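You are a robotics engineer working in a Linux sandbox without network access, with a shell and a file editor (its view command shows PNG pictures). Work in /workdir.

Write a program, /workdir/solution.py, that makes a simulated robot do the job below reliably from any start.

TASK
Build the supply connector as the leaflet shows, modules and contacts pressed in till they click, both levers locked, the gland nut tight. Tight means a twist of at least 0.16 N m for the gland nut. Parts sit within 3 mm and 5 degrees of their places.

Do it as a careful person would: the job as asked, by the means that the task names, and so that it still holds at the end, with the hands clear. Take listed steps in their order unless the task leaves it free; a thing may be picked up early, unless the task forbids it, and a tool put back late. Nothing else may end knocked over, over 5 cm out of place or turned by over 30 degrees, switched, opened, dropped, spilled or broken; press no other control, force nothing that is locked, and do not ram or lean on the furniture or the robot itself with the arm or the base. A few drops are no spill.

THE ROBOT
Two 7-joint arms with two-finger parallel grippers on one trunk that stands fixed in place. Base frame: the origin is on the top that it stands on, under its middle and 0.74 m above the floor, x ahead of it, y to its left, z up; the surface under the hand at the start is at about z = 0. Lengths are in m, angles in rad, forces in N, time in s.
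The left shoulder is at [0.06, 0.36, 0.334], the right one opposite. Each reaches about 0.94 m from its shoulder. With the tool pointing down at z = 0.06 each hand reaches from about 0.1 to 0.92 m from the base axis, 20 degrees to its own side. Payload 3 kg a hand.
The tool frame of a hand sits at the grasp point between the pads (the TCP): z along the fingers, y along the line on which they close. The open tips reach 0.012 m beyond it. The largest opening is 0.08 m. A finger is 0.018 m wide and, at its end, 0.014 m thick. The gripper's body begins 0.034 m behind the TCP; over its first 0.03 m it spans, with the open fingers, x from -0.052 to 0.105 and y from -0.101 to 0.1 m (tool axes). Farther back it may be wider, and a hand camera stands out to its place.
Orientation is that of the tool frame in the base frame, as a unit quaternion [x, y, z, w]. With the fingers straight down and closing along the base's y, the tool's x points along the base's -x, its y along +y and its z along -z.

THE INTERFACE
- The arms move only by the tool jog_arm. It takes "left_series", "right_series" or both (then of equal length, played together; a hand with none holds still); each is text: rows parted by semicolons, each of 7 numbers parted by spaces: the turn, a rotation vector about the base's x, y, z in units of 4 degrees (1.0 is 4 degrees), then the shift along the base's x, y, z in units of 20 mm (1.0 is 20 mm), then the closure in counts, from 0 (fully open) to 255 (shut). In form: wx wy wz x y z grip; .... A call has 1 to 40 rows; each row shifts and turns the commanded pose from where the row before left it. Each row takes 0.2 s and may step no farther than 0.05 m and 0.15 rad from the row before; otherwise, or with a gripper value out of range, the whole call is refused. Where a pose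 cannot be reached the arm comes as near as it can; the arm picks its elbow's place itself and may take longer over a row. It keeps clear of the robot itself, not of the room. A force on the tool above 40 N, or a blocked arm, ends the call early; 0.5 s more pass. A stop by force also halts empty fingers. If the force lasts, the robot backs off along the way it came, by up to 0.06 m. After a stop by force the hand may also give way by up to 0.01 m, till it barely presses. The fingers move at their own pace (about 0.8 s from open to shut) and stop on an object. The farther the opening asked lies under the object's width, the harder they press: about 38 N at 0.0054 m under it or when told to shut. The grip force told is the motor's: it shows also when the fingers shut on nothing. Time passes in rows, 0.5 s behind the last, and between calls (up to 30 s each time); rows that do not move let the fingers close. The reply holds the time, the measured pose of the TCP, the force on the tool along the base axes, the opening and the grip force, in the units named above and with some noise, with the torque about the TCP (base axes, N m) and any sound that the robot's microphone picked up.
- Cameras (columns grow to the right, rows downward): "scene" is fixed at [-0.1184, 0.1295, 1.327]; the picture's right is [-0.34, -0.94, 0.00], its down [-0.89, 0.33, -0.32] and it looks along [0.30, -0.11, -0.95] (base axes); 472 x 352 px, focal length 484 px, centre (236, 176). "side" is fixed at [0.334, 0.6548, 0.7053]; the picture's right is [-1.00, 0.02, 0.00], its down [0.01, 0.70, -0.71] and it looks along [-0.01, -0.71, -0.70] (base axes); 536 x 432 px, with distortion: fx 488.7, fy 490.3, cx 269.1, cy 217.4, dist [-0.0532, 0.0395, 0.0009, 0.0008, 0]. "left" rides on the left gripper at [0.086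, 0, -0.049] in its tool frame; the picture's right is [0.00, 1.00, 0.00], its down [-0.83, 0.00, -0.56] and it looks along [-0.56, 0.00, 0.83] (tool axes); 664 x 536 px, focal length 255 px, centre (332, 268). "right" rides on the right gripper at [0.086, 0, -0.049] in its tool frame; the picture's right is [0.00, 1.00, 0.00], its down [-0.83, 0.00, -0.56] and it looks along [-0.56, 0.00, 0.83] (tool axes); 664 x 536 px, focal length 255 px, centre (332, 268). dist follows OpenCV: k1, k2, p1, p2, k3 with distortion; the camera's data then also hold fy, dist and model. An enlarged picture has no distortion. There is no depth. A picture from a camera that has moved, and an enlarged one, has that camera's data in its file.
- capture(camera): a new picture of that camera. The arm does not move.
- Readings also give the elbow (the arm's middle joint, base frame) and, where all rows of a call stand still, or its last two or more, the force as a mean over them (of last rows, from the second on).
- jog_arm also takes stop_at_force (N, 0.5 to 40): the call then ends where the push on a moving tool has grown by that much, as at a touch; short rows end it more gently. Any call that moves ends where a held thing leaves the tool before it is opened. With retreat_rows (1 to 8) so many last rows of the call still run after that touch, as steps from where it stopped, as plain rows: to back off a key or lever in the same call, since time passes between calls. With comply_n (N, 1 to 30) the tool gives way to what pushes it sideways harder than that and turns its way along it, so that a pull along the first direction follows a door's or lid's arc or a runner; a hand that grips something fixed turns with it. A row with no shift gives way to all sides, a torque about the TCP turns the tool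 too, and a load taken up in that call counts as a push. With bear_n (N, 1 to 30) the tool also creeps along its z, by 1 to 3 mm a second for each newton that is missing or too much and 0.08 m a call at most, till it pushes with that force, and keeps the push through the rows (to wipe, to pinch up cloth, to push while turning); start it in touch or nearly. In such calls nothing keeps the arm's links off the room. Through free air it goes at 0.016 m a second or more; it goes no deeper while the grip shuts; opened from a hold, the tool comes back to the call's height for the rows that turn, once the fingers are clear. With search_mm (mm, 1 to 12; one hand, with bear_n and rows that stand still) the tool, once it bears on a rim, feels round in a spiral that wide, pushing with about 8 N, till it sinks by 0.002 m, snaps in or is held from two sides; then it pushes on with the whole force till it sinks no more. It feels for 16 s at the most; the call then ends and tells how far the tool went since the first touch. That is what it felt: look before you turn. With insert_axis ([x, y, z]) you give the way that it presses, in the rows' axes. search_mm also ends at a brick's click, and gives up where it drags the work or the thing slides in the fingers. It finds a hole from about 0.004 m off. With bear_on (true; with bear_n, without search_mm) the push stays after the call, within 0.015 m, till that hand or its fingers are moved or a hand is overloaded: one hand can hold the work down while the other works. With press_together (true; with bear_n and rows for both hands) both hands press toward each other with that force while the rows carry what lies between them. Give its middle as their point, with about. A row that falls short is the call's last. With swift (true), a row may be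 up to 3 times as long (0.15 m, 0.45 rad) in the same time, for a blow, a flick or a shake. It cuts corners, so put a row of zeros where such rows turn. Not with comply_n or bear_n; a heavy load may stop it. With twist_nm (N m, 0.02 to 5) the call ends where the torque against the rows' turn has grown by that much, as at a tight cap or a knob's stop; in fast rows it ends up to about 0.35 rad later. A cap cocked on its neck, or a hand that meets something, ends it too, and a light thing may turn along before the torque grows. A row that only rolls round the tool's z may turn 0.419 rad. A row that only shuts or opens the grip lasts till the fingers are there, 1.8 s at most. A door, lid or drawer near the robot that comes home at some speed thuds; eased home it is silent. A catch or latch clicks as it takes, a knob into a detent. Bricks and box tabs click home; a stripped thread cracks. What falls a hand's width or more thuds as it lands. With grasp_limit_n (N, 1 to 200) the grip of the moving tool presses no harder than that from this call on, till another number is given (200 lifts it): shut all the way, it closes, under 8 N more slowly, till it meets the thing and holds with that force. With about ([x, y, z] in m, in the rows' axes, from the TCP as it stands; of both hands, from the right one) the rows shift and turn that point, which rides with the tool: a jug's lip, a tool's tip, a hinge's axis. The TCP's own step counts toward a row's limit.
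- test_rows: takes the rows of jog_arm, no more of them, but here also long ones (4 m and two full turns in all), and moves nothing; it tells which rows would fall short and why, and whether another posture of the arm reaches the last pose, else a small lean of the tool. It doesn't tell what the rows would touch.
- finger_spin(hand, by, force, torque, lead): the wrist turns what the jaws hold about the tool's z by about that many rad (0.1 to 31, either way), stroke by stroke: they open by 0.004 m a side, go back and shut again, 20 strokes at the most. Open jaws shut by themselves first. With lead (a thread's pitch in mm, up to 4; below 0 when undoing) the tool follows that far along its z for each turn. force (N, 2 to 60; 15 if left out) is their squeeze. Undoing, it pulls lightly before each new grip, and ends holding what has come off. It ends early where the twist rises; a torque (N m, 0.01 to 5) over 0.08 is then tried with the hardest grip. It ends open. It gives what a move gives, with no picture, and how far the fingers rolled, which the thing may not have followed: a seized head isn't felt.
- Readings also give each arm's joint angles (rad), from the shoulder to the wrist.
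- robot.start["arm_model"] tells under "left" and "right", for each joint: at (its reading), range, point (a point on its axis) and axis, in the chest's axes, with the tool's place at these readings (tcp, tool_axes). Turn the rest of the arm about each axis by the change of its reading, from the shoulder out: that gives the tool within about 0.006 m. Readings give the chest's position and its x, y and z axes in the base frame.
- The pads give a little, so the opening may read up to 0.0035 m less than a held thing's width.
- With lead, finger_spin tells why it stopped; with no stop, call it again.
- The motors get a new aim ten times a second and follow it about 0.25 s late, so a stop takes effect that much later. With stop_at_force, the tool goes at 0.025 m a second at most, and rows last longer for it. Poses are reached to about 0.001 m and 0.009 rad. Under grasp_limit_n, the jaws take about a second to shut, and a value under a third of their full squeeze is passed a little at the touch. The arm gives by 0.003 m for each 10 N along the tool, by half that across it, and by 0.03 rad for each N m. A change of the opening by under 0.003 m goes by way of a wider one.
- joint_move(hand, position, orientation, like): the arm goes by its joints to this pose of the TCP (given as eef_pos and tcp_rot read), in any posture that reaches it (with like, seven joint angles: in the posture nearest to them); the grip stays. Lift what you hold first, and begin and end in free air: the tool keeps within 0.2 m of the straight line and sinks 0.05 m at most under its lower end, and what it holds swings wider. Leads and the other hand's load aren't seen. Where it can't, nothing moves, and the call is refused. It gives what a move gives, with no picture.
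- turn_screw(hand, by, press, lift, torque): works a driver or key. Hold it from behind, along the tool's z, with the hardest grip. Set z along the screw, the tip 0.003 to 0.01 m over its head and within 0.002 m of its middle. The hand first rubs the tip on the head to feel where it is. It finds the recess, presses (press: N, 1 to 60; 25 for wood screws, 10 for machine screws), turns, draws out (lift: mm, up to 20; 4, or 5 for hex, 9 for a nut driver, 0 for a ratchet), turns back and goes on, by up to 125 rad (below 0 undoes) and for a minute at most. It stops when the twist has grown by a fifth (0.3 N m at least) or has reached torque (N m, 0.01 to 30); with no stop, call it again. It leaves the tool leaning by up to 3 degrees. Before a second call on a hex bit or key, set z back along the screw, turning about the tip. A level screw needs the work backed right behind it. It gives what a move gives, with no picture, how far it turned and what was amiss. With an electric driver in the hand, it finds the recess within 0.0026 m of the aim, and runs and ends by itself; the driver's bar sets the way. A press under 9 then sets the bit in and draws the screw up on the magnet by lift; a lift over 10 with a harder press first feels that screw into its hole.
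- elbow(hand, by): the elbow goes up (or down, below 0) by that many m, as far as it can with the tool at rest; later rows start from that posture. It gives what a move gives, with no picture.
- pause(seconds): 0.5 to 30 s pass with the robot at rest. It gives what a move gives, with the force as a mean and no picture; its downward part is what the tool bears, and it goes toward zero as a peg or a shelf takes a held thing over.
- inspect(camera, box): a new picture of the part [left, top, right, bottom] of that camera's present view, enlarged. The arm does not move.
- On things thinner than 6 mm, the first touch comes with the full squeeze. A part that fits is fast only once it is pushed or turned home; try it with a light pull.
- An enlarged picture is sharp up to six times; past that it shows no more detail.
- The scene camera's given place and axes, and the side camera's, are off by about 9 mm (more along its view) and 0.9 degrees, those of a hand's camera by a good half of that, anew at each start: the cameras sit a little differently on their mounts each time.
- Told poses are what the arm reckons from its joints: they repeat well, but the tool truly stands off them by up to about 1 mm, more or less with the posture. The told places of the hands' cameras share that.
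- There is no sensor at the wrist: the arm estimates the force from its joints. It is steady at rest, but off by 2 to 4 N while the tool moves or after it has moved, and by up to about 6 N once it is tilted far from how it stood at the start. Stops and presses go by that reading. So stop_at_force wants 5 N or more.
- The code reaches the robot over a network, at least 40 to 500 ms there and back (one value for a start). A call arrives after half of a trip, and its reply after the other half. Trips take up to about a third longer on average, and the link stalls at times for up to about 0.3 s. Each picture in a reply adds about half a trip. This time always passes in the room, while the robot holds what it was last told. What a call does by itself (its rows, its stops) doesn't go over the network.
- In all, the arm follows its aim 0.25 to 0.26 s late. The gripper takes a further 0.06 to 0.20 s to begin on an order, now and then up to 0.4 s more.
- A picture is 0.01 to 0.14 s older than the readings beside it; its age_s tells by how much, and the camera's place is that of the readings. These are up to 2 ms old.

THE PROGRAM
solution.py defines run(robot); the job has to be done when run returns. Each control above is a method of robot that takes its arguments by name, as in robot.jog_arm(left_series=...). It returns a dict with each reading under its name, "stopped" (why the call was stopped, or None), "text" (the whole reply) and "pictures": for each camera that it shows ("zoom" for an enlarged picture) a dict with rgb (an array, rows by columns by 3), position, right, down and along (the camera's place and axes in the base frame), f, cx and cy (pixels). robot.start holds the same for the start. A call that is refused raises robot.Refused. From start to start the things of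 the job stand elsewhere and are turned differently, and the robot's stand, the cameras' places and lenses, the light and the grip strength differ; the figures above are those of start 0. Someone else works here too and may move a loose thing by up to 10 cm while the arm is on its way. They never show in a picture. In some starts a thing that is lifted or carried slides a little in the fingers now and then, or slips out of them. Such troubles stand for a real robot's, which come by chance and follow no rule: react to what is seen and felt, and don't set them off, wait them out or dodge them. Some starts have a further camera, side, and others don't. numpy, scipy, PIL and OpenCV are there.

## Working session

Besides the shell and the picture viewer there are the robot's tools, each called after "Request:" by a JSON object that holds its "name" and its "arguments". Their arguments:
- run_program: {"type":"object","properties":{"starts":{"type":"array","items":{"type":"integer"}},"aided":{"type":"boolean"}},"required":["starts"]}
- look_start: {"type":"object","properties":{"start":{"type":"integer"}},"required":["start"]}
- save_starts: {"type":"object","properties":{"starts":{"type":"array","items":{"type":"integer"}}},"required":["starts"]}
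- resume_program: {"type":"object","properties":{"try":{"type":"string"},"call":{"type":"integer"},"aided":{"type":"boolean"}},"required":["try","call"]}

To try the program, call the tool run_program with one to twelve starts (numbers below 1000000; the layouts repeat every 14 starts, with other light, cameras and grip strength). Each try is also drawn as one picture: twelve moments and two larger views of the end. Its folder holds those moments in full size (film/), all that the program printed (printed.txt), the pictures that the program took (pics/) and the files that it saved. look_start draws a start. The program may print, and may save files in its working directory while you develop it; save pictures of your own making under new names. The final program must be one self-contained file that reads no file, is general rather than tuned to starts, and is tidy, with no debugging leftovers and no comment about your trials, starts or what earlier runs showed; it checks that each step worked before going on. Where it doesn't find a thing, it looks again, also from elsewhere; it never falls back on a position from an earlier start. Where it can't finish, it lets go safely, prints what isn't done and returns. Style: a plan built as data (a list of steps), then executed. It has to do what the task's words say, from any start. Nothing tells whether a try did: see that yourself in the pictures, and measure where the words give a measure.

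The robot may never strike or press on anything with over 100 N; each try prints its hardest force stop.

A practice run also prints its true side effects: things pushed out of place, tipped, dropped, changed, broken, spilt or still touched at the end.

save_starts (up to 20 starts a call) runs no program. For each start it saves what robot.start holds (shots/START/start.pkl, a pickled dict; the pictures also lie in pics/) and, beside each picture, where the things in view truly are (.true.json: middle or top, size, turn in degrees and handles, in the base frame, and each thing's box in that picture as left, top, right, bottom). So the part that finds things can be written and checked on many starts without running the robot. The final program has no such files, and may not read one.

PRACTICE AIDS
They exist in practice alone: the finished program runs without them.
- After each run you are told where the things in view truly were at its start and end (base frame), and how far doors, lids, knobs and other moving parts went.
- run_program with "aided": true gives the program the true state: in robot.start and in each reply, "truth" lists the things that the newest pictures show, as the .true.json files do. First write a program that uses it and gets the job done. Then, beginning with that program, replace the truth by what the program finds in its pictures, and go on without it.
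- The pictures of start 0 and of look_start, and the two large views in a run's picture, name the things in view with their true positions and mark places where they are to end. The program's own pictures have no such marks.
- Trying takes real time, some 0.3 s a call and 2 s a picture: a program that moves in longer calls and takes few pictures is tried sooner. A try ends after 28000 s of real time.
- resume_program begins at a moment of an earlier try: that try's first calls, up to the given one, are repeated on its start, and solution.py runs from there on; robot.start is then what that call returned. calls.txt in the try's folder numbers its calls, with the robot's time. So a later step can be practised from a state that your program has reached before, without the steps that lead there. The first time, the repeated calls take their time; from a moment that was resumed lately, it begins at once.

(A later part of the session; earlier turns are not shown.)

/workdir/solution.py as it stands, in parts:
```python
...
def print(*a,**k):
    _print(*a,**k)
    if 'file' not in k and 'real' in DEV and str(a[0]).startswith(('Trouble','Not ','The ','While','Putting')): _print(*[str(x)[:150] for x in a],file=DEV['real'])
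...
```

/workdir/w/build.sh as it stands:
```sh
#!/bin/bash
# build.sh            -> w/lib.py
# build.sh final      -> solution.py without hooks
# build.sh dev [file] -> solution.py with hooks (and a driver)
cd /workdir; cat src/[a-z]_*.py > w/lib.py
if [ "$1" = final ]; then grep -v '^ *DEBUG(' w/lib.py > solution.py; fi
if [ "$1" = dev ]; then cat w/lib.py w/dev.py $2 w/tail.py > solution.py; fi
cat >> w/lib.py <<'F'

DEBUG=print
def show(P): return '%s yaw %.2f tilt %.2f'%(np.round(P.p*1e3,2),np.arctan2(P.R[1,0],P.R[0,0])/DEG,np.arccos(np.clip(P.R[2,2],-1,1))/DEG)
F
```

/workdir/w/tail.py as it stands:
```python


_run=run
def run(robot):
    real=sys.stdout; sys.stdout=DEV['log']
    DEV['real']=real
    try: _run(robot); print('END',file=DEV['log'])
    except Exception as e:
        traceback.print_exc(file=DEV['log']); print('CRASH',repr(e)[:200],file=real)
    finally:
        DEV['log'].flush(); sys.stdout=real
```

```bash
cd /workdir; cat src/g_survey.py src/g_hunt.py
```

```text
# ------------------------------------------------------------------ survey

@dataclass
class Sort:
    """What there is of one kind on the bench."""
    names: tuple
    reach: float = 0.0      # how far from its middle the thing that bears it may be
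    tumbles: tuple = ()     # how it may lie, if it doesn't stand
    needed: bool = True


ON_FACE, ON_SIDE, UPSIDE_DOWN = rot(X, 90 * DEG), rot(Y, 90 * DEG), rot(Y, 180 * DEG)
SORTS = {
    "tray": Sort(("tray",), needed=False),
    "hood": Sort(("hood",), 0.04, (ON_SIDE,)),
    "frame": Sort(("frame",), 0.04, (ON_SIDE, UPSIDE_DOWN)),
    "gasket": Sort(("gasket",), 0.06),
    "rest": Sort(("rest",), 0.02, needed=False),
    "rack": Sort(("rack",), needed=False),
    "module": Sort(MODULES, 0.006, (ON_FACE, ON_SIDE)),
    "nut": Sort(("nut",), 0.006, (ON_SIDE, UPSIDE_DOWN)),
    "plug": Sort(("plug",), 0.004, (ON_FACE,)),
    "contact": Sort(("first contact", "second contact"), 0.004, (ON_FACE, UPSIDE_DOWN)),
}
SUPPORTS = ("housing", "tray", "rack", "rest")
REST_HEIGHT = 10 * MM
# Logarithms of red over green, blue over green and brightness, each less the bench's own.
TINTS = {"beige module": (0, 0.07, 0.05), "blue module": (-0.45, 0.57, -0.35), "black module": (-0.05, 0.23, -1.23),
         "green module": (-0.61, -0.17, -0.46), "orange module": (0.43, -0.51, -0.37), "white module": (-0.03, 0.17, 0.21)}
SURE, WORTH_A_LOOK, PROVEN = 0.86, 0.58, 0.47


@dataclass
class Sighting:
    pose: Pose
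    score: float
    views: list
    certain: bool = False   # it needs no closer look


def missing(cell):
    return [name for sort in SORTS.values() for name in sort.names if sort.needed and name not in cell.things]


def hands_for(point):
    return HANDS if point[1] > 0 else HANDS[::-1]


def take_station(cell, point, eyes):
    """Brings one of the cameras to one of some places; tells which, or None."""
    for hand in hands_for(point):
        try:
            cell.go_and_see(hand, point, eyes)
            return hand
        except Trouble:
            continue
    return None


def find_housing(cell):
    shape = SHAPES["housing"]
    for y, bearing in ((0.01, 45), (-0.1, -45), (0.15, 180), (-0.25, 180)):
        point = np.array([0.27, y, 0])
        hand = take_station(cell, point, eyes_round(point, 0.45, bearing + np.array([-45, 0, 45]), (10, 20)))
        if hand:
            fit = spot_fixture([cell.look(hand)], shape, (0.1, -0.45), (0.45, 0.45), (-0.012, 0, 0.012), 3 * MM)
            DEBUG("housing", show(fit.pose), fit.share)
            if fit.share > 0.45:
                cell.set_housing(Pose(fit.pose.p * [1, 1, 0], fit.pose.R))
                return
    raise Trouble("the housing is not to be seen")


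def housing_in(view, housing, others):
    """Where the housing seems to be in a close view from a camera that is not yet calibrated."""
    middle, ways = housing.pose.p[:2], freedom(np.eye(3) * 7 * MM, [Z * 2 * DEG])
    fits = [spot_fixture([view], housing.shape, middle - 0.04, middle + 0.04, height + np.array([-3, 0, 3]) * MM, 3 * MM)
            for height in np.array([-15, -6, 3, 12]) * MM]
    fits = [fit_shape([view], housing.shape, fit.pose, ways, others, 2 * MM, 2) for fit in fits]
    fits = [fit_shape([view], housing.shape, fit.pose, any_way(3 * MM, 1.5 * DEG), others) for fit in fits]
    return max(fits, key=lambda fit: fit.share).pose


def calibrate(cell, hand):
    """Finds how a camera sits on its hand from four looks at the housing."""
    housing, side = cell.things["housing"], 1 if hand == "right" else -1
    others, views, poses = cell.solids([housing]), [], []
    for yaw, y in ((-60, -0.06), (-50, 0.06), (50, 0.06), (60, -0.06)):
        yaw, point = side * (yaw + 7 * cell.tries), housing.pose([0, side * y, 0.03])
        cell.go_and_see(hand, point, eyes_round(point, 0.21, 180 + yaw + np.array([-20, 0, 20]), (20, 30)),
                        (yaw + np.array([-20, 0, 20])) * DEG)
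        views.append(cell.look(hand, housing.pose(cuboid(70, 145, (0, 50)))))
        poses.append(housing_in(views[-1], housing, others))
    mount, pose, error = fit_mount(views, poses, np.r_[outline(40, 100, 8)[:, 0], outline(23, 77, 48)[:, 0]])
    DEBUG("calib", hand, mount.p * 1e3, turn_of(mount.R) / DEG, show(pose), error * 1e3)
    if error > (0.6 + 0.2 * cell.tries) * MM:
        raise Trouble(f"the looks of the {hand} camera at the housing do not agree")
    cell.mounts[hand] = mount
    cell.set_housing(Pose(pose.p * [1, 1, 0], pose.R))


def scan(cell, stations, distance, slants, low, high, tile):
    """Enlarged pictures of the tiles of a patch, from stations that are each a point and a bearing from it."""
    counts = np.ceil(np.subtract(high, low) / tile - 0.1).astype(int)
    size = np.subtract(high, low) / counts
    grid = np.array(list(product(np.linspace(-0.02, 1.02, 7), repeat=2)))
    tiles = [np.concatenate([np.c_[low + (grid + index) * size, np.full(len(grid), z)] for z in (0, 0.04)])
             for index in np.ndindex(*counts)]
    views = []
    for point, bearing in stations:
        hand = take_station(cell, point, eyes_round(point, distance, bearing + np.array([-20, 0, 20]), slants))
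        if hand:
            lens = cell.lens(hand)
            for points in tiles:
                seen = in_sight(lens, points, Solids()) & (unit(lens.pose.p - points)[:, 2] > 0.6)
                if seen.mean() > 0.5:
                    views.append(cell.look(hand, points[seen]))
            if "leaflet" not in cell.things and np.cos(bearing * DEG) < 0:
                views.append(cell.look(hand))
    return views


def search_bench(cell, bearing):
    """Looks over the whole bench for things that stand or lie flat on open ground."""
    middle = cell.housing.p
    low, high = np.array([-0.035, middle[1] - 0.58]), np.array([middle[0] + 0.29, middle[1] + 0.58])
    stations = [(middle + Y * y, bearing + half_turn) for side in (-1, 1)
                for y, half_turn in ((0.14 * side, 180), (0.14 * side, 0), (0.42 * side, 0), (0.42 * side, 180))]
    views = scan(cell, stations, 0.42, (15, 23), low, high, 0.29)
    if not views:
        return
    if "leaflet" not in cell.things:
        fit = spot_fixture(views, SHAPES["leaflet"], (0.48, middle[1] - 0.4), (0.75, middle[1] + 0.4), (0,), 4 * MM)
        DEBUG("leaflet", show(fit.pose), fit.share)
        if fit.share > 0.3:
            cell.things["leaflet"] = Thing("leaflet", "leaflet", Pose(fit.pose.p * [1, 1, 0], fit.pose.R), True)
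    edge_map, forgotten = EdgeMap(views, low, high), []

    def glimpses(kind, count):
        if SORTS[kind].reach < 0.01:
            edge_map.forget(clutter(cell, forgotten))
        edge_map.layers.clear()
        return on_open_ground(cell, edge_map, views, kind, count)

    take_stock(cell, views, glimpses)


def search_round(cell, bearing, point):
    """Looks round a point for things in any attitude, also on top of others."""
    column = np.linspace(point * [1, 1, 0], point * [1, 1, 0] + Z * 0.14, 15)
    top = max([column[0], *column[cell.solids().distance(column) < 5 * MM]], key=lambda place: place[2])
    stations = [(top, bearing + quarter) for quarter in (180, 90, 0, -90)]
    views = scan(cell, stations, 0.3 - top[2] / 2, (18, 28), point[:2] - 0.15, point[:2] + 0.15, 0.3)

    def glimpses(kind, _):
        shape, solids = SHAPES[kind], cell.solids()
        box = np.r_[point[:2] - 0.17, 0], np.r_[point[:2] + 0.17, 0.13]
        for score, pose in likely_poses(views, kind, *box, cell.things.values(), 150000)[:8 * SORTS[kind].needed]:
            fit = weigh(views, shape, pose, any_way(2 * MM, 2 * MM / shape.radius), solids)
            yield Sighting(fit.pose, score + fit.share, views)

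    if len(views) > 1:
        take_stock(cell, views, glimpses)


def search(cell, near=None):
    """Looks for the parts whose places aren't known: round a point if there is one, all over, then patch by patch."""
    middle, bearing = cell.housing.p, 35 * cell.searches_in_vain
    patches = [middle + [x, y, 0] for x in (-0.13, 0.14) for y in (-0.42, -0.14, 0.14, 0.42)]
    patches.sort(key=lambda patch: np.linalg.norm(patch - (middle if near is None else near)))
    rounds = [(search_round, bearing, near)] * (near is not None) + [(search_bench, bearing)]
    rounds += [(search_round, bearing + 45, patch) for patch in (middle, *patches)]
    cell.searching = True
    for look, *manner in rounds:
        if missing(cell):
            look(cell, *manner)
    cell.searching = False
    cell.searches_in_vain = (cell.searches_in_vain + 1) * bool(missing(cell))


def take_stock(cell, views, glimpses):
    """Forgets the things that some views show to be gone, and finds missing ones among the glimpses of each kind."""
    for thing in list(cell.things.values()):
        if not thing.fitted and has_gone(cell, thing, views):
            del cell.things[thing.name]
    close_ups = []
    for kind, sort in SORTS.items():
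        lacking = sum(name not in cell.things for name in sort.names)
        if lacking and missing(cell):
            for name, sighting in christened(cell, kind, sift(cell, kind, glimpses(kind, lacking), lacking, close_ups)):
                cell.things[name] = Thing(name, kind, right_way_round(cell, name, kind, sighting))
                DEBUG("FOUND", name, show(cell.things[name].pose), "%.2f" % sighting.score)


def has_gone(cell, thing, views):
    others = cell.solids([thing])
    views = views_of(views, thing.shape, thing.pose, others)
    return len(views) > 2 and weigh(views, thing.shape, thing.pose, on_the_level(2 * MM, 2 * DEG), others).share < 0.3


def clutter(cell, done):
    """Solids round the things whose edges could be taken for a small part's, but for those already done."""
    solids = Solids()
    for thing in cell.things.values():
        if thing.name == "housing" and thing.name not in done:
            solids += (block(29, 82.6, (0, 47)) + block((-54, -33), 66, (0, 10))).placed(thing.pose)
        elif thing.name not in (*done, "tray", "rack"):
            solids += thing.solids()
    done[:] = cell.things
    return solids


def on_open_ground(cell, edge_map, views, kind, count):
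    """Sightings of a kind, upright if there are enough of those; those that are beyond doubt are marked so."""
    sort, shape, solids = SORTS[kind], SHAPES[kind], cell.solids()
    loose = [thing for thing in cell.things.values() if thing.kind not in SUPPORTS and not thing.fitted]
    floors = edge_map.floors(cell.solids(loose), sum((thing.solids() for thing in loose), FEET + STAND), sort.reach,
                             0.013 * sort.needed)
    if kind == "gasket" and 0 in floors:
        floors[REST_HEIGHT] = floors[0]
    ways = on_the_level(3 * MM, min(10 * DEG, 4 * MM / shape.radius))

    def sightings(attitude, number, handicap):
        for score, pose in edge_map.candidates(shape, attitude, floors, number):
            best = views_of(views, shape, pose, solids)
            fit = weigh(best, shape, pose, ways, solids)
            if solids.distance(fit.pose(shape.skin), 0.01).min() > -4 * MM:
                yield vetted(kind, Sighting(fit.pose, score + fit.share - handicap, best), solids)

    upright = list(sightings(np.eye(3), count + 2, 0))
    for sighting in upright:
        sighting.certain = sighting.score > SURE and cell.last_seen is None if sort.needed else sighting.score > 0.75
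    if sum(sighting.certain for sighting in upright) >= count:
        return upright
    return upright + [sighting for attitude in sort.tumbles for sighting in sightings(attitude, 4, 0.08)]


def vetted(kind, sighting, solids):
    """A sighting whose score heeds the gasket's colour."""
    if kind == "gasket":
        ring = np.array(list(product((-26, 26), range(-80, 81, 5), [3]))) * MM
        sighting.score += 0.1 if redness(sighting.views, sighting.pose(ring), solids) > 0.35 else -0.3
    return sighting


def sift(cell, kind, sightings, count, close_ups):
    """The best of some sightings, up to so many; those that aren't certain have to bear a closer look."""
    shape, found, most = SHAPES[kind], [], len(close_ups) + count + 3

    def apart(sighting):
        return all(shape.solids.placed(other.pose).distance(sighting.pose(shape.skin)).min() > MM for other in found)

    refuted = []
    for sighting in sorted(sightings, key=lambda sighting: -sighting.score):
        middle = sighting.pose(shape.middle)
        if len(found) == count or sighting.score < WORTH_A_LOOK or not apart(sighting):
            continue
        DEBUG("  cand", kind, show(sighting.pose), "%.2f" % sighting.score)
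        if sighting.certain:
            found.append(sighting)
        elif SORTS[kind].needed and all(np.linalg.norm(middle - point) > 0.01 for point in refuted):
            closer = [views for point, size, views in close_ups if np.linalg.norm(point - middle) + shape.radius < size]
            if not closer and len(close_ups) < most:
                closer = [close_views(cell, shape, sighting.pose)]
                close_ups.append((middle, shape.radius + 0.012, closer[0]))
            better = examine(closer[0] if closer else [], kind, sighting.pose, cell.things.values())
            if better.score > PROVEN and apart(better):
                found.append(better)
            else:
                refuted.append(middle)
    return found


def look_alikes(shape, pose):
    """A pose and those in which the same box holds the shape another way round."""
    centre = Pose(shape.middle * Z)
    axes = [X] if shape.symmetry != 1 else [X, Y, Z]
    return [pose] + [pose * centre * Pose(R=rot(axis, np.pi)) * centre.inv() for axis in axes]


def close_views(cell, shape, pose):
    """Close pictures of a thing from its four sides; if it lies, two of them show its ends."""
    point, views = pose(shape.middle), []
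    heading = pose.R[:, 2 if abs(pose.R[2, 2]) < 0.9 else 0]
    for bearing in np.arctan2(heading[1], heading[0]) / DEG + np.array([0, 90, 180, 270]):
        for spread, slants in (((-15, 0, 15), (42,)), ((-40, -20, 0, 20, 40), (20, 32))):
            hand = take_station(cell, point, eyes_round(point, 0.23 + shape.radius, np.add(bearing, spread), slants))
            if hand:
                views.append(cell.look(hand, point + CORNERS * (shape.radius + 0.012) * [1, 1, 0.5]))
                break
    return views


def levelled(shape, pose):
    """A pose turned about the shape's middle until the most upright of its axes is vertical."""
    axis = pose.R[:, np.abs(pose.R[2]).argmax()]
    axis = axis * np.sign(axis[2])
    return pose.turned(unit(np.cross(axis, Z)) * angle_between(axis, Z), pose(shape.middle))


def examine(views, kind, guess, things):
    """Finds in some close pictures how a part lies, in whatever attitude, that is about where it is guessed to be."""
    if not views:
        return Sighting(guess, 0.0, views)
    shape, solids = SHAPES[kind], sum((thing.solids() for thing in things), Solids())
    middle, reach, spin = guess(shape.middle), max(0.012, shape.radius / 4), min(10 * DEG, 3 * MM / shape.radius)

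    def best_of(starts, ways):
        return max((weigh(views, shape, start, ways, solids) for start in starts), key=Fit.evidence)

    likely = [pose for _, pose in likely_poses(views, kind, middle - reach, middle + reach, things, 30000)[:3]]
    askew = best_of([guess, *likely], any_way(3 * MM, spin))
    askew = best_of(look_alikes(shape, askew.pose), any_way(3 * MM, spin))
    level = best_of([levelled(shape, askew.pose)], freedom(np.eye(3) * 2 * MM, [Z * spin]))
    fit = askew if askew.share > level.share + 0.05 else level
    DEBUG("    examined", len(views), "level", show(level.pose), "%.2f" % level.share, "askew", show(askew.pose), "%.2f" % askew.share, int(fit.amount))
    return vetted(kind, Sighting(fit.pose, fit.share, views), solids)


def look_closely(cell, thing):
    """Finds from all sides how a part lies that may have moved a little."""
    others = [other for other in cell.things.values() if other is not thing]
    sighting = examine(close_views(cell, thing.shape, thing.pose), thing.kind, thing.pose, others)
    if sighting.score < 0.35:
        cell.lose(thing, "is not where it was")
    thing.pose = right_way_round(cell, thing.name, thing.kind, sighting)


def christened(cell, kind, sightings):
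    """Pairs of a name and a sighting; modules are told apart by colour and by their holes."""
    if kind != "module" or not sightings:
        return zip((name for name in SORTS[kind].names if name not in cell.things), sightings)
    names = [name for name in MODULES if name not in cell.things or not cell.things[name].fitted]
    solids, costs = cell.solids(), []
    for sighting in sightings:
        upward = sighting.pose.R[2]
        face = np.array(list(product(np.linspace(-0.9, 0.9, 7), repeat=3)))
        face[:, np.abs(upward).argmax()] = np.sign(upward[np.abs(upward).argmax()])
        top = sighting.pose((face * [15, 9, 18] + Z * 18) * MM)
        ring = polygon(70, 0, 60, sighting.pose.p[:2] / MM)[:, 0]
        ring = ring[(solids + FEET + STAND).distance(ring) > 6 * MM]
        red, green, blue = colour_at(sighting.views, top, solids) - colour_at(sighting.views, ring, solids)
        tint = np.array([red - green, blue - green, (red + green + blue) / 3])
        holes = [hole_likeness(sighting.views, pose, solids) for pose in look_alikes(SHAPES[kind], sighting.pose)]
        costs.append([np.linalg.norm((tint - TINTS[name]) * [1, 1, 0.4]) + 0.1 * (name in cell.things)
                      - 0.4 * max(likeness[name] for likeness in holes) for name in names])
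        DEBUG("  tint", tint.round(2), np.round(costs[-1], 2))
    return [(names[column], sightings[row]) for row, column in zip(*linear_sum_assignment(costs))]


def right_way_round(cell, name, kind, sighting):
    """The pose of a sighted thing once a module's holes and the frame's red key have been heeded."""
    if kind not in ("module", "frame"):
        return sighting.pose
    shape, solids = SHAPES[name], cell.solids([cell.things.get(name)])
    ways = on_the_level(9 * MM, 2 * DEG) if kind == "frame" else on_the_level(2 * MM, 3 * DEG)
    fits = [weigh(sighting.views, shape, pose, ways, solids) for pose in look_alikes(shape, sighting.pose)]
    if kind == "frame":
        key = np.array(list(product((-15, -10, -5), (67.5, 70), (0, 9, 18)))) * MM
        bonuses = [min(redness(sighting.views, fit.pose(key), shape.solids.placed(fit.pose)), 0.5) for fit in fits]
    else:
        bonuses = [0.5 * hole_likeness(sighting.views, fit.pose, solids)[name] for fit in fits]
    merits = [fit.evidence() / max(fits[0].amount, 1) + bonus + (0.05 + 0.2 * sighting.certain) * (fit.pose.R[2, 2] > 0.9)
              for fit, bonus in zip(fits, bonuses)]
    DEBUG("  round", name, np.round(merits, 2), np.round(bonuses, 2))
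    return fits[int(np.argmax(merits))].pose


# ---------------------------------------------- finding a part that lies askew

ALL_ROUND = np.array([rot(Z, k * 137.5 * DEG) @ rot(Y, np.arccos(k / 100 - 0.995)) @ Z for k in range(200)], np.float32)


@cache
def outlooks(kind, count=36):
    """For directions all round a kind of part: points on the edges that show, their directions, and their share."""
    shape, looks = SHAPES[kind], []
    for direction in ALL_ROUND:
        eye = shape.middle + 0.3 * direction
        points, along, length = spread_over(shape.lines(eye), direction, 8 * count)
        shown = np.flatnonzero(~shape.solids.hide(points + direction * MM, eye))
        chosen = shown[((np.arange(count) + 0.5) * len(shown) / count).astype(int)]
        looks.append(((points[chosen] - shape.middle).T, along[chosen].T, length * len(shown)))
    points, along, lengths = (np.array(values, np.float32) for values in zip(*looks))
    return points, along, lengths / lengths.max()


class StrayEdges:
    """The edges in a view that no known thing accounts for, by direction and pixel, as clues to a kind of part."""
    DIRECTIONS = 12

    def __init__(self, view, kind, point, things):
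        self.view, self.kind = view, kind
        self.scale = min(view.pixel_size(point) / (0.4 * MM), 1)
        self.pixel = view.pixel_size(point) / self.scale
        rgb = cv2.resize(view.rgb, None, fx=self.scale, fy=self.scale, interpolation=cv2.INTER_AREA)
        pixels, along, _ = edge_pixels(rgb)
        self.edges = np.zeros((self.DIRECTIONS, *rgb.shape[:2]), bool)
        self.edges[self.plane(*along.T), pixels[:, 1], pixels[:, 0]] = True
        self.edges &= ~self.accounted_for(things)
        if kind == "gasket":
            self.edges &= ndimage.maximum_filter(rgb[..., 0] + 5.0 > 1.35 * (rgb[..., 1] + 5.0), self.window(1.5 * MM))
        widened = ndimage.maximum_filter1d(self.edges, 3, 0, mode="wrap")
        self.distances = np.array([cv2.distanceTransform(np.uint8(~plane), cv2.DIST_L2, 3) for plane in widened])
        self.nearness = None

    def plane(self, across, down):
        turns = np.arctan2(down, across) * np.float32(self.DIRECTIONS / np.pi)
        return (turns + np.float32(self.DIRECTIONS + 0.5)).astype(np.int32) % self.DIRECTIONS

    def window(self, reach):
        return 2 * round(reach / self.pixel) + 1

    def cells(self, pixels):
        """Rows and columns of the maps for some of the view's pixels."""
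        return tuple(np.clip((pixels[k] + 0.5) * self.scale, 0, self.edges.shape[2 - k] - 1).astype(np.int32) for k in (1, 0))

    def accounted_for(self, things):
        view, known = self.view, np.zeros(self.edges.shape, bool)
        solids = sum((thing.solids() for thing in things), Solids())
        for thing in things:
            lines = thing.pose(thing.shape.lines(thing.pose.inv()(view.pose.p)))
            count = int(np.linalg.norm(lines[:, 1] - lines[:, 0], axis=1).sum() / MM)
            points, along, _ = spread_over(lines, unit(view.pose.p - thing.middle), count)
            seen = in_sight(view, points, solids)
            pixels, ahead = view.project(points[seen]), view.project(points[seen] + along[seen] * MM)
            known[(self.plane(*(ahead - pixels).T), *self.cells(pixels.T))] = True
        return ndimage.maximum_filter(known, (3, *[self.window(1.3 * MM)] * 2), mode=("wrap", "constant", "constant"))

    def density(self, places):
        """How many edges there are round each of some places."""
        side = self.window(0.8 * SHAPES[self.kind].radius)
        density = cv2.blur(self.edges.any(0).astype(np.float32), (side, side)) * side
        return np.clip(density[self.cells(self.view.project(places).T)], 0, 3) * self.view.holds(places)

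    def focus(self, blur):
        """Sets how near an edge has to be to count; it counts less among many."""
        nearness = np.exp(-0.5 * np.minimum(self.distances * np.float32(self.pixel / blur), 5) ** 2)
        side = self.window(6 * MM + 3 * blur)
        self.nearness = np.array([plane - cv2.blur(plane, (side, side)) - 0.1 for plane in nearness])
        self.nearness[:, [0, -1]] = self.nearness[:, :, [0, -1]] = 0

    def scores(self, middles, attitudes):
        """How well the part suits the edges with its middle at some places, in some attitudes."""
        view, (points, along, shares) = self.view, outlooks(self.kind)
        R, p = np.float32(view.pose.R.T @ attitudes), np.float32((middles - view.pose.p) @ view.pose.R)
        look = (np.einsum("ni,nij->nj", -p, R) @ ALL_ROUND.T).argmax(1)
        (x, y, z), (dx, dy, dz) = np.moveaxis(R @ points[look] + p[..., None], 1, 0), np.moveaxis(R @ along[look], 1, 0)
        x, y = x / z, y / z
        rows, columns = self.cells([x * float(view.f) + float(view.centre[0]), y * float(view.f) + float(view.centre[1])])
        return self.nearness[self.plane(dx - x * dz, dy - y * dz), rows, columns].mean(1) * np.sqrt(shares[look])


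def likely_poses(views, kind, low, high, things, guesses):
    """Scores and poses, of any attitude, for a part that has its middle in a box; the likeliest come first.

    Many guesses are scored by the stray edges; the best are jiggled into better ones as the edges are made sharper.
    """
    shape, random = SHAPES[kind], np.random.default_rng(len(views) + guesses)
    solids = sum((thing.solids() for thing in things), block(2000, 2000, (-500, 0)))
    clues = [StrayEdges(view, kind, (low + high) / 2, things) for view in views]
    skin = shape.skin[::len(shape.skin) // 24 + 1] - shape.middle
    arms = np.maximum(np.sqrt((skin ** 2).mean(0).sum() - (skin ** 2).mean(0)), 5 * MM)

    def scores(p, R):
        return np.concatenate([np.mean([clue.scores(p[k:k + 4000], R[k:k + 4000]) for clue in clues], 0)
                               for k in range(0, len(p), 4000)])

    p = random.uniform(low, high, (100000, 3))
    borne = solids.distance(p, shape.radius) < 0.8 * shape.radius
    odds = np.prod([clue.density(p) + 0.3 for clue in clues], 0) ** (4 / len(clues)) * borne + 1e-9
    p = p[random.choice(len(p), guesses, p=odds / odds.sum())]
    R = Rotation.from_quat(random.normal(size=(guesses, 4))).as_matrix()
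    for blur, kept, steps in zip(np.geomspace(shape.radius / 8, 0.8 * MM, 4), (3000, 1000, 300, 100), (30, 40, 60, 80)):
        for clue in clues:
            clue.focus(blur)
        best = scores(p, R)
        order = np.argsort(-best)[:3 * kept]
        sunk = solids.distance(p[order, None] + skin @ R[order].transpose(0, 2, 1), MM).min(1) < -3 * MM - blur
        order = order[np.argsort(sunk, kind="stable")[:kept]]
        p, R, best = p[order], R[order], best[order]
        for _ in range(steps):
            shifts, turns = random.normal(size=(2, *p.shape)) * random.uniform(0.15, 1, (len(p), 1)) * blur
            new_p, new_R = np.clip(p + shifts, low, high), R @ turn(turns / arms)
            new = scores(new_p, new_R)
            better = new > best
            p[better], R[better], best[better] = new_p[better], new_R[better], new[better]
    found = []
    for k in np.argsort(-best):
        pose = Pose(p[k] - R[k] @ shape.middle, R[k])
        points = pose(shape.skin)[:, None]
        if solids.distance(points, MM).min() > -6 * MM and all(
                np.linalg.norm(points - other(shape.skin), axis=2).min(1).mean() > 3.5 * MM for _, other in found):
            found.append((best[k], pose))
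    return found
```

```bash
cd /workdir; cat src/h_grasps.py; cd w; ./build.sh; python -m pyflakes lib.py 2>&1 | head; awk 'length>120' ../src/*.py | grep -v DEBUG | wc -l; awk 'length>125' ../src/*.py | grep -v DEBUG | wc -l;  awk 'length>130' ../src/*.py | grep -v DEBUG | wc -l; grep -n "def floors" -A22 ../src/g_find.py
```

```text
# ------------------------------------------------------------------ grasps

HOVER = 0.055
LEANS = np.radians([0, 15, 30, 35, 40, 45, 50, 60, 75, 90, 105, 120, 130, 135, 140, 145, 150, 165, 180])
PLAYS = np.array([16, 10, 6, 4]) * MM      # by how much the fingers open wider than a part that they take
LETTING_GO = 4 * MM
MAKESHIFT = 25      # the least cost of a grasp that only serves to get a part out of a tight place or to turn it over


def spots(xs, ys, zs, cost=lambda x, y, z: 0):
    return [(x, y, z, cost(x, y, z)) for x, y, z in product(xs, ys, zs)]


def makeshift(xs, ys, zs):
    return spots(xs, ys, zs, lambda x, y, z: MAKESHIFT)


# For each kind: closing lines, each with the width and with places for the middle of the pads and their costs.
# All is in mm and in the part's axes.
GRIPS = {
    "frame": [(X, 38.6, spots([0], range(-56, 57, 14), (20, 22, 9), lambda x, y, z: abs(y) / 30 + abs(z - 20) / 5)
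               + makeshift([0], range(-56, 57, 28), [-2])),
              (Y, 43.2, spots([0], [0], [19], lambda x, y, z: 3)), (Z, 18, makeshift([-15], (-50, 0, 50), [9]))],
    "module": [(X, 30, spots([0], (-5.5, 0, 5.5), (10, 20, 27, 32), lambda x, y, z: abs(y) / 5 + abs(z - 27) / 6)
                + makeshift([0], (-11, 0, 11), (-2, 4, 38)) + makeshift([0], (-11, 11), [18])),
               (Y, 18, spots((-6, 0, 6), [0], (10, 20, 30), lambda x, y, z: 2 + abs(x) / 6)
                + makeshift((-14, 0, 14), [0], (0, 36)) + makeshift((-16, 16), [0], [18])),
               (Z, 36, spots([0], (-5.5, 5.5), [18]) + makeshift((-16, -8), [0], [18]) + makeshift([0], (-11, 11), [18]))],
    "contact": [(X, 11, spots([0], (0, -4, 4, -6, 6, -8, 8), (24, 28, 32), lambda x, y, z: y * y / 16 + abs(z - 28) / 6)),
                (X, 8, spots([0], (-7, 7, -9, 9), [5], lambda x, y, z: 9) + makeshift([0], [0], (0, 6))),
                (Z, 34, spots((-5.5, -8), [0], [17]))],
    "gasket": [(X, 57.2, spots([0], (-24, -20, -10, 10, 20, 24), (6.5, 8, 9.5, 10.5), lambda x, y, z: abs(y) / 15 + z - 6.5)),
               (Y, 5.2, spots((-10, 0, 10), (-79.5, 79.5), (7, 10.5), lambda x, y, z: abs(x) / 10 + z - 3)),
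               (X, 5.2, spots((-26, 26), (-30, 0, 30), (7, 10.5), lambda x, y, z: abs(y) / 30 + z - 3)
                + makeshift((-26, 26), (-62, 62), (7, 10.5)))],
    "hood": [(X, 55.4, spots([0], range(-36, 37, 12), [52], lambda x, y, z: abs(y) / 10)
              + makeshift([0], (-70, 0, 70), (12, 40))),
             *[(rot(Z, yaw * DEG) @ X, 27.8, spots([0], [0], (77, 80), lambda x, y, z: z / 3 - 23))
               for yaw in range(0, 180, 30)],
             (Z, 66, makeshift([-22], (-28, 28), [33]))],
    "plug": [(X, 18.8, spots([0], (-5, 0, 5), (12, 18, 23), lambda x, y, z: abs(y) / 2.5 + abs(z - 23) / 6)),
             (Z, 24, spots([-3], [0], [12]) + makeshift([-10], [0], [12]))],
    "nut": [(X, 34, spots([0], (-5, 0, 5), (8, 11.5, 14), lambda x, y, z: abs(y) / 2 + abs(z - 11.5) / 3)
             + makeshift([0], [0], (0, 18))),
            (Y, 39.3, spots([0], [0], [9], lambda x, y, z: 4)), (Z, 26, makeshift([-13], [0], [13]))],
}


@dataclass
class Grasp:
    tool: Pose          # in the part's axes
    width: float
    cost: float = 0.0
    openings: tuple = (0, np.inf)       # between which the fingers get past the part


@dataclass
class Goals:
    """Poses that a part may be brought to, each with a surcharge.

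    It comes down to them from the height of its approach; with none, it is above them already.
    """
    poses: list
    surcharges: np.ndarray
    approach: float


@dataclass(frozen=True)
class Nudge:
    """By how much the hand stands off a grasp where there is no room for it; the closing fingers bring the part along."""
    skew: float = 0.0       # about the vertical
    offset: float = 0.0     # along the closing line
    leeway: float = 0.0     # how much of the safety margin round the hand's body is given up

    def apply(self, p, R):
        R = rot(Z, self.skew) @ R
        return p + R[..., 1] * self.offset, R

    def tool(self, pose):
        return Pose(*self.apply(pose.p, pose.R))


NUDGES = sorted((Nudge(skew * DEG, offset * MM, leeway * MM)
                 for skew, offset, leeway in product((0, 17, -17, 30, -30), (0, 12, -12, 26, -26), (0, 4))),
                key=lambda nudge: (nudge.leeway, abs(nudge.skew) + 30 * abs(nudge.offset)))


@dataclass
class Pick:
    """How a hand takes a part."""
    hand: str
    grasp: Grasp
    nudge: Nudge
    pose: Pose          # the part's, among those in which it looks the same
    opening: float
    postures: np.ndarray
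    cost: float


def shows_both_ends(held):
    """Whether the hand's camera has both ends of a gasket in its picture."""
    ends = (CAMERA.inv() * held)(np.array([[0, 86, 6], [0, -86, 6]]) * MM)
    return (np.abs(ends[:, 1]) < ends[:, 2]).all()


@cache
def grasps(kind):
    """The grasps in which the hand's body keeps off the part, the cheapest first."""
    def gap(tool, spheres):
        return (SHAPES[kind].solids.distance(tool(spheres[:, :3])) - spheres[:, 3]).min()

    found = []
    for line, width, places in GRIPS[kind]:
        by_the_ends = line is Z
        leans = np.unique([LEANS, -LEANS]) if SHAPES[kind].symmetry or not by_the_ends else [0]
        for (*spot, cost), lean, closing in product(places, leans, (line, -line)):
            along = rot(line, lean) @ (X if by_the_ends else -Z)
            tool = Pose(np.array(spot) * MM - along * PAD_MIDDLE, np.c_[np.cross(closing, along), closing, along])
            openings = [opening for opening in width * MM + PLAYS if all(
                gap(backed(tool, back), finger_spheres(opening)) > 0.7 * MM for back in (0, 8 * MM, 16 * MM))]
            if openings and gap(tool, HAND_SPHERES) > 2 * MM:
                widest = WIDEST if openings[0] == width * MM + PLAYS[0] else openings[0]
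                cost += (6 if by_the_ends else 3 * abs(lean)) + 3 * (kind == "gasket" and not shows_both_ends(tool.inv()))
                found.append(Grasp(tool, width * MM, cost, (openings[-1], widest)))
    return sorted(found, key=lambda grasp: grasp.cost)


def twins(thing, pose):
    """The poses in which a thing looks the same; a round one has its x level in the first."""
    if thing.shape.symmetry == 0:
        pose = pose * Pose(R=rot(Z, np.arctan2(-pose.R[2, 0], pose.R[2, 1] + 1e-9)))
    angles = np.linspace(0, 2 * np.pi, thing.shape.symmetry or 24, endpoint=False)
    poses = look_alikes(thing.shape, pose) if thing.kind in ("gasket", "plug") else [pose]
    return [pose * Pose(R=rot(Z, angle)) for pose in poses for angle in angles]


def backed(tool, distance=HOVER):
    return tool.shifted(-tool.R[:, 2] * distance)


def room_costs(space, options, poses, play, nudge=None, leeway=0.0):
    """What it costs for want of room to use each grasp (rows) on a part at each of some poses; inf if it can't be.

    The hand leaves straight up. To take a part (with a nudge, which may be none at all) it comes along its fingers.
    """
    part_p, part_R = np.array([pose.p for pose in poses]), np.array([pose.R for pose in poses])
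    p = part_p + np.einsum("kij,nj->nki", part_R, [grasp.tool.p for grasp in options])
    p, R = (nudge or Nudge()).apply(p, part_R @ np.array([grasp.tool.R for grasp in options])[:, None])
    wider, leeway = (play + 2 * abs(nudge.offset), nudge.leeway) if nudge else (play, leeway)
    checks = [(0, 0, wider), (0, 0, -MM), (0.4 * HOVER, 0, LETTING_GO)]
    checks += [(0, 0.4 * HOVER, wider), (0, HOVER, wider)] * bool(nudge)
    widths = np.array([[grasp.width] for grasp in options])
    possible = np.array([[not nudge or grasp.openings[0] <= grasp.width + wider <= grasp.openings[1]] for grasp in options])
    slack = np.where(possible & (R[..., 2, 2] < -0.4) & (np.abs(R[..., 2, 1]) < 0.5), ROOMY, -1)
    for width, (up, back, extra) in product(np.unique(widths), checks):
        rows = (widths == width) & (slack > 0)
        if rows.any():
            there = space.tool_slack(p[rows] + Z * up - R[rows][..., 2] * back, R[rows], width + extra, leeway)
            slack[rows] = np.minimum(slack[rows], there)
    return np.where(slack > 0, MM / (np.abs(slack) + MM) + 4 * np.abs(R[..., 2, 1]) + 1 + R[..., 2, 2], np.inf)


def handiest(cell, space, tools, costs, approach=None, start=None):
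    """Cost and number of the best of some tool poses that an arm can come to, and its postures on the way there.

    It comes down from a height, or else along its fingers.
    """
    best = np.inf, None, None
    for k in np.argsort(costs)[:24]:
        if costs[k] < best[0] - 0.5:
            way = [tools[k].shifted(Z * (approach or HOVER))] + [backed(tools[k])] * (approach is None)
            q, cost = cell.ranked(space.hand, *space.postures_along([tools[k], *way]), start)
            if len(q) and costs[k] + 0.5 * cost[0] < best[0]:
                best = costs[k] + 0.5 * cost[0], k, q
    return best


def plan_pick(cell, thing, goals, nudge=Nudge(), dearest=MAKESHIFT):
    """The handiest way to take a thing so that it can be brought to one of some goals; None if there is none."""
    starts, random = twins(thing, thing.pose), np.random.default_rng(cell.tries)
    if not goals.approach:
        starts = [min(starts, key=lambda pose: pose.gap(goals.poses[0])[1])]
    spaces = {hand: cell.space(hand, [thing], other_at_rest=True) for hand in HANDS}
    whims = dict(zip(HANDS, random.uniform(0, max(cell.tries - 1, 0), 2)))
    plays = PLAYS[:2] if nudge.skew else PLAYS
    best_cost, best, options = np.inf, None, [grasp for grasp in grasps(thing.kind) if grasp.cost < dearest]
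    for first in range(0, len(options), 40):
        batch = [grasp for grasp in options[first:first + 40] if grasp.cost < best_cost - 1.5]
        if not batch:
            break
        taking = np.stack([room_costs(spaces["left"], batch, starts, play, nudge) + 0.7 * k
                           for k, play in enumerate(plays)], 2)
        usable = np.flatnonzero(np.isfinite(taking).any((1, 2)))
        if not len(usable):
            continue
        batch, taking = [batch[n] for n in usable], taking[usable]
        leaving = room_costs(spaces["left"], batch, goals.poses, LETTING_GO) + goals.surcharges
        own = [grasp.cost + 2 * cell.failed_grasps.count(grasp.cost) for grasp in batch]
        own += random.uniform(0, max(cell.tries - 1, 0), len(batch))
        least = own + taking.min((1, 2)) + leaving.min(1)
        for n, hand in product(np.argsort(least)[:12], HANDS):
            if least[n] + whims[hand] < best_cost - 1.5:
                grasp, space = batch[n], spaces[hand]
                tools = [nudge.tool(pose * grasp.tool) for pose in starts]
                cost, k, q = handiest(cell, space, tools, taking[n].min(1), start=REST_POSTURE)
                if cost < np.inf:
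                    tools = [pose * grasp.tool for pose in goals.poses]
                    cost += own[n] + whims[hand] + handiest(cell, space, tools, leaving[n], goals.approach, q[0])[0]
                if cost < best_cost:
                    opening = grasp.width + plays[taking[n, k].argmin()] + 2 * abs(nudge.offset)
                    best_cost, best = cost, Pick(hand, grasp, nudge, starts[k], opening, q, cost)
    DEBUG("pick", thing.name, best and (best.hand, show(best.grasp.tool), round(best.opening * 1e3), round(best_cost, 1), nudge))
    return best


def plan_delivery(cell, hand, goals):
    """The number of the best goal for the part as it sits in the fingers, and the postures above it; or Nones."""
    thing, held = cell.loads[hand]
    space, grasp = cell.space(hand, [thing]), Grasp(held.inv(), max(cell.opening(hand), thing.width))
    safe, tight = (room_costs(space, [grasp], goals.poses, LETTING_GO, leeway=leeway)[0] for leeway in (0, 2.5 * MM))
    costs = np.minimum(safe, tight + 3) + goals.surcharges
    return handiest(cell, space, [pose * grasp.tool for pose in goals.poses], costs, goals.approach)[1:]


def ways_to_lie(thing):
    """The attitudes in which a part may be put down, each with a surcharge for how far it then is from its seat."""
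    if thing.kind == "gasket":
        return [(np.eye(3), 0)]
    if thing.kind == "contact":
        return [(ON_FACE, 0), (np.eye(3), 5)]
    return [(np.eye(3), 0), (ON_FACE, 5), (ON_SIDE, 10), (UPSIDE_DOWN, 2 * MAKESHIFT)]


def free_spots(cell, thing):
    """Goals for putting a thing down on open bench."""
    solids = cell.solids([thing]) + FEET + STAND + COLUMNS
    places = np.array(list(product(np.arange(0.2, 0.49, 0.02), cell.housing.p[1] + np.arange(-0.44, 0.45, 0.02), [0.004])))
    room = solids.distance(places, 0.2) - thing.shape.radius
    merit = np.minimum(room, 0.08) - 0.04 * np.linalg.norm(places - thing.middle, axis=1)
    poses, surcharges, drops = [], [], (0, 4, 8) if thing.kind == "gasket" else (0, 4)
    for _ in range(4):
        k = merit.argmax()
        for (attitude, surcharge), yaw in product(ways_to_lie(thing), np.arange(12) * 30 * DEG):
            for spin in (0, np.pi) if attitude[2, 2] < 0.9 else (0,):
                pose = resting(thing.shape, rot(Z, yaw) @ attitude @ rot(Z, spin)).shifted(places[k] * [1, 1, 0])
                if solids.distance(pose(thing.shape.skin), 0.02).min() > 8 * MM:
                    poses += [pose.shifted(Z * drop * MM) for drop in drops]
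                    surcharges += [surcharge + 20 * (0.08 - merit[k]) + drop for drop in drops]
        merit = merit - 0.05 * (np.linalg.norm(places - places[k], axis=1) < 0.12)
    return Goals(poses or [thing.pose], np.array(surcharges or [0.0]), HOVER)
python3.13: No module named pyflakes
30
4
0
109:    def floors(self, supports=Solids(), others=Solids(), reach=0.0, highest=0.0):
110-        """For each height that a thing may rest at, the cells that are within reach of such a floor."""
111-        relief, floors = self.relief(supports), {}
112-        free = self.relief(others) == 0
113-        for level in np.unique(relief[(relief >= 0) & (relief * self.rise <= highest)]):
114-            allowed = free & (ndimage.maximum_filter(relief == level, 2 * round(reach / self.grain) + 1))
115-            if allowed.sum() > 30:
116-                floors[level * self.rise] = allowed
117-        return floors
118-
119-    def candidates(self, shape, attitude, floors, count, sweep=np.pi):
120-        """The best places for a shape in an attitude, turned about the vertical by up to a sweep, with their scores.
121-
122-        A place counts less if the shape fits beside it too, as it does along some longer edge.
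123-        """
124-        best, which, poses = np.zeros(self.size, np.float32), np.zeros(self.size, int), []
125-        points, directions = seen_from_above(shape, resting(shape, attitude))
126-        if abs(attitude[2, 2]) > 0.99:
127-            sweep = min(sweep, np.pi / (shape.symmetry or 1000))
128-        yaws = np.linspace(-sweep, sweep, int(np.ceil(sweep * shape.radius / (1.2 * self.grain))), endpoint=False)
129-        aside = np.minimum(0.7 * np.ptp(points, axis=0) / self.grain, self.RIM - 1)[:2, None] * [X, Y]
130-        for height, allowed in floors.items():
131-            window = ndimage.find_objects(allowed.astype(np.uint8))[0]
```

```bash
cd /workdir/w; cat > unused.py <<'E'
import ast,re,collections,sys
src=open(sys.argv[1]).read(); t=ast.parse(src)
names=collections.Counter(re.findall(r'[A-Za-z_]\w*',src))
defs=set()
for n in ast.walk(t):
    if isinstance(n,(ast.FunctionDef,ast.ClassDef)): defs.add(n.name)
    if isinstance(n,ast.alias): defs.add(n.asname or n.name)
for n in t.body:
    if isinstance(n,ast.Assign):
        for x in ast.walk(n.targets[0]):
            if isinstance(x,ast.Name): defs.add(x.id)
print('unused',[d for d in defs if names[d]<2])
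for f in ast.walk(t):
    if isinstance(f,ast.FunctionDef):
        loads={x.id for x in ast.walk(f) if isinstance(x,ast.Name) and isinstance(x.ctx,ast.Load)}
        stores={x.id for x in ast.walk(f) if isinstance(x,ast.Name) and isinstance(x.ctx,ast.Store)}|{a.arg for a in f.args.args}
        u=stores-loads-{'_','self'}
        if u: print(f.name,u)
attrs=collections.Counter(x.attr for x in ast.walk(t) if isinstance(x,ast.Attribute) and isinstance(x.ctx,ast.Load))
print('attrs never read',{x.attr for x in ast.walk(t) if isinstance(x,ast.Attribute) and isinstance(x.ctx,ast.Store)}-set(attrs))
import builtins
known=set(dir(builtins))|defs
for f in ast.walk(t):
    if isinstance(f,ast.FunctionDef): known|={a.arg for a in f.args.args}|({f.args.kwarg.arg} if f.args.kwarg else set())
    if isinstance(f,ast.Lambda): known|={a.arg for a in f.args.args}
    if isinstance(f,ast.Name) and isinstance(f.ctx,ast.Store): known.add(f.id)
    if isinstance(f,ast.ExceptHandler) and f.name: known.add(f.name)
print('undefined',{x.id for x in ast.walk(t) if isinstance(x,ast.Name)}-known)
E
./build.sh final; python unused.py ../solution.py; awk 'length>120{print length": "FNR}' ../solution.py | tr '\n' ' '; ./build.sh dev
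```

```text
unused ['run', '__mul__', '__call__', '__add__']
attrs never read {'total'}
undefined set()
121: 112 127: 113 126: 142 121: 679 125: 931 123: 934 123: 986 122: 1091 123: 1130 123: 1149 122: 1299 121: 1356 121: 1359 125: 1364 126: 1435 122: 1469 123: 1545 121: 1592 122: 1872 123: 1904 122: 1905 126: 1908 122: 1946 122: 1999 124: 2029 123: 2112 121: 2148 123: 2180 122: 2290 122: 2361 
```

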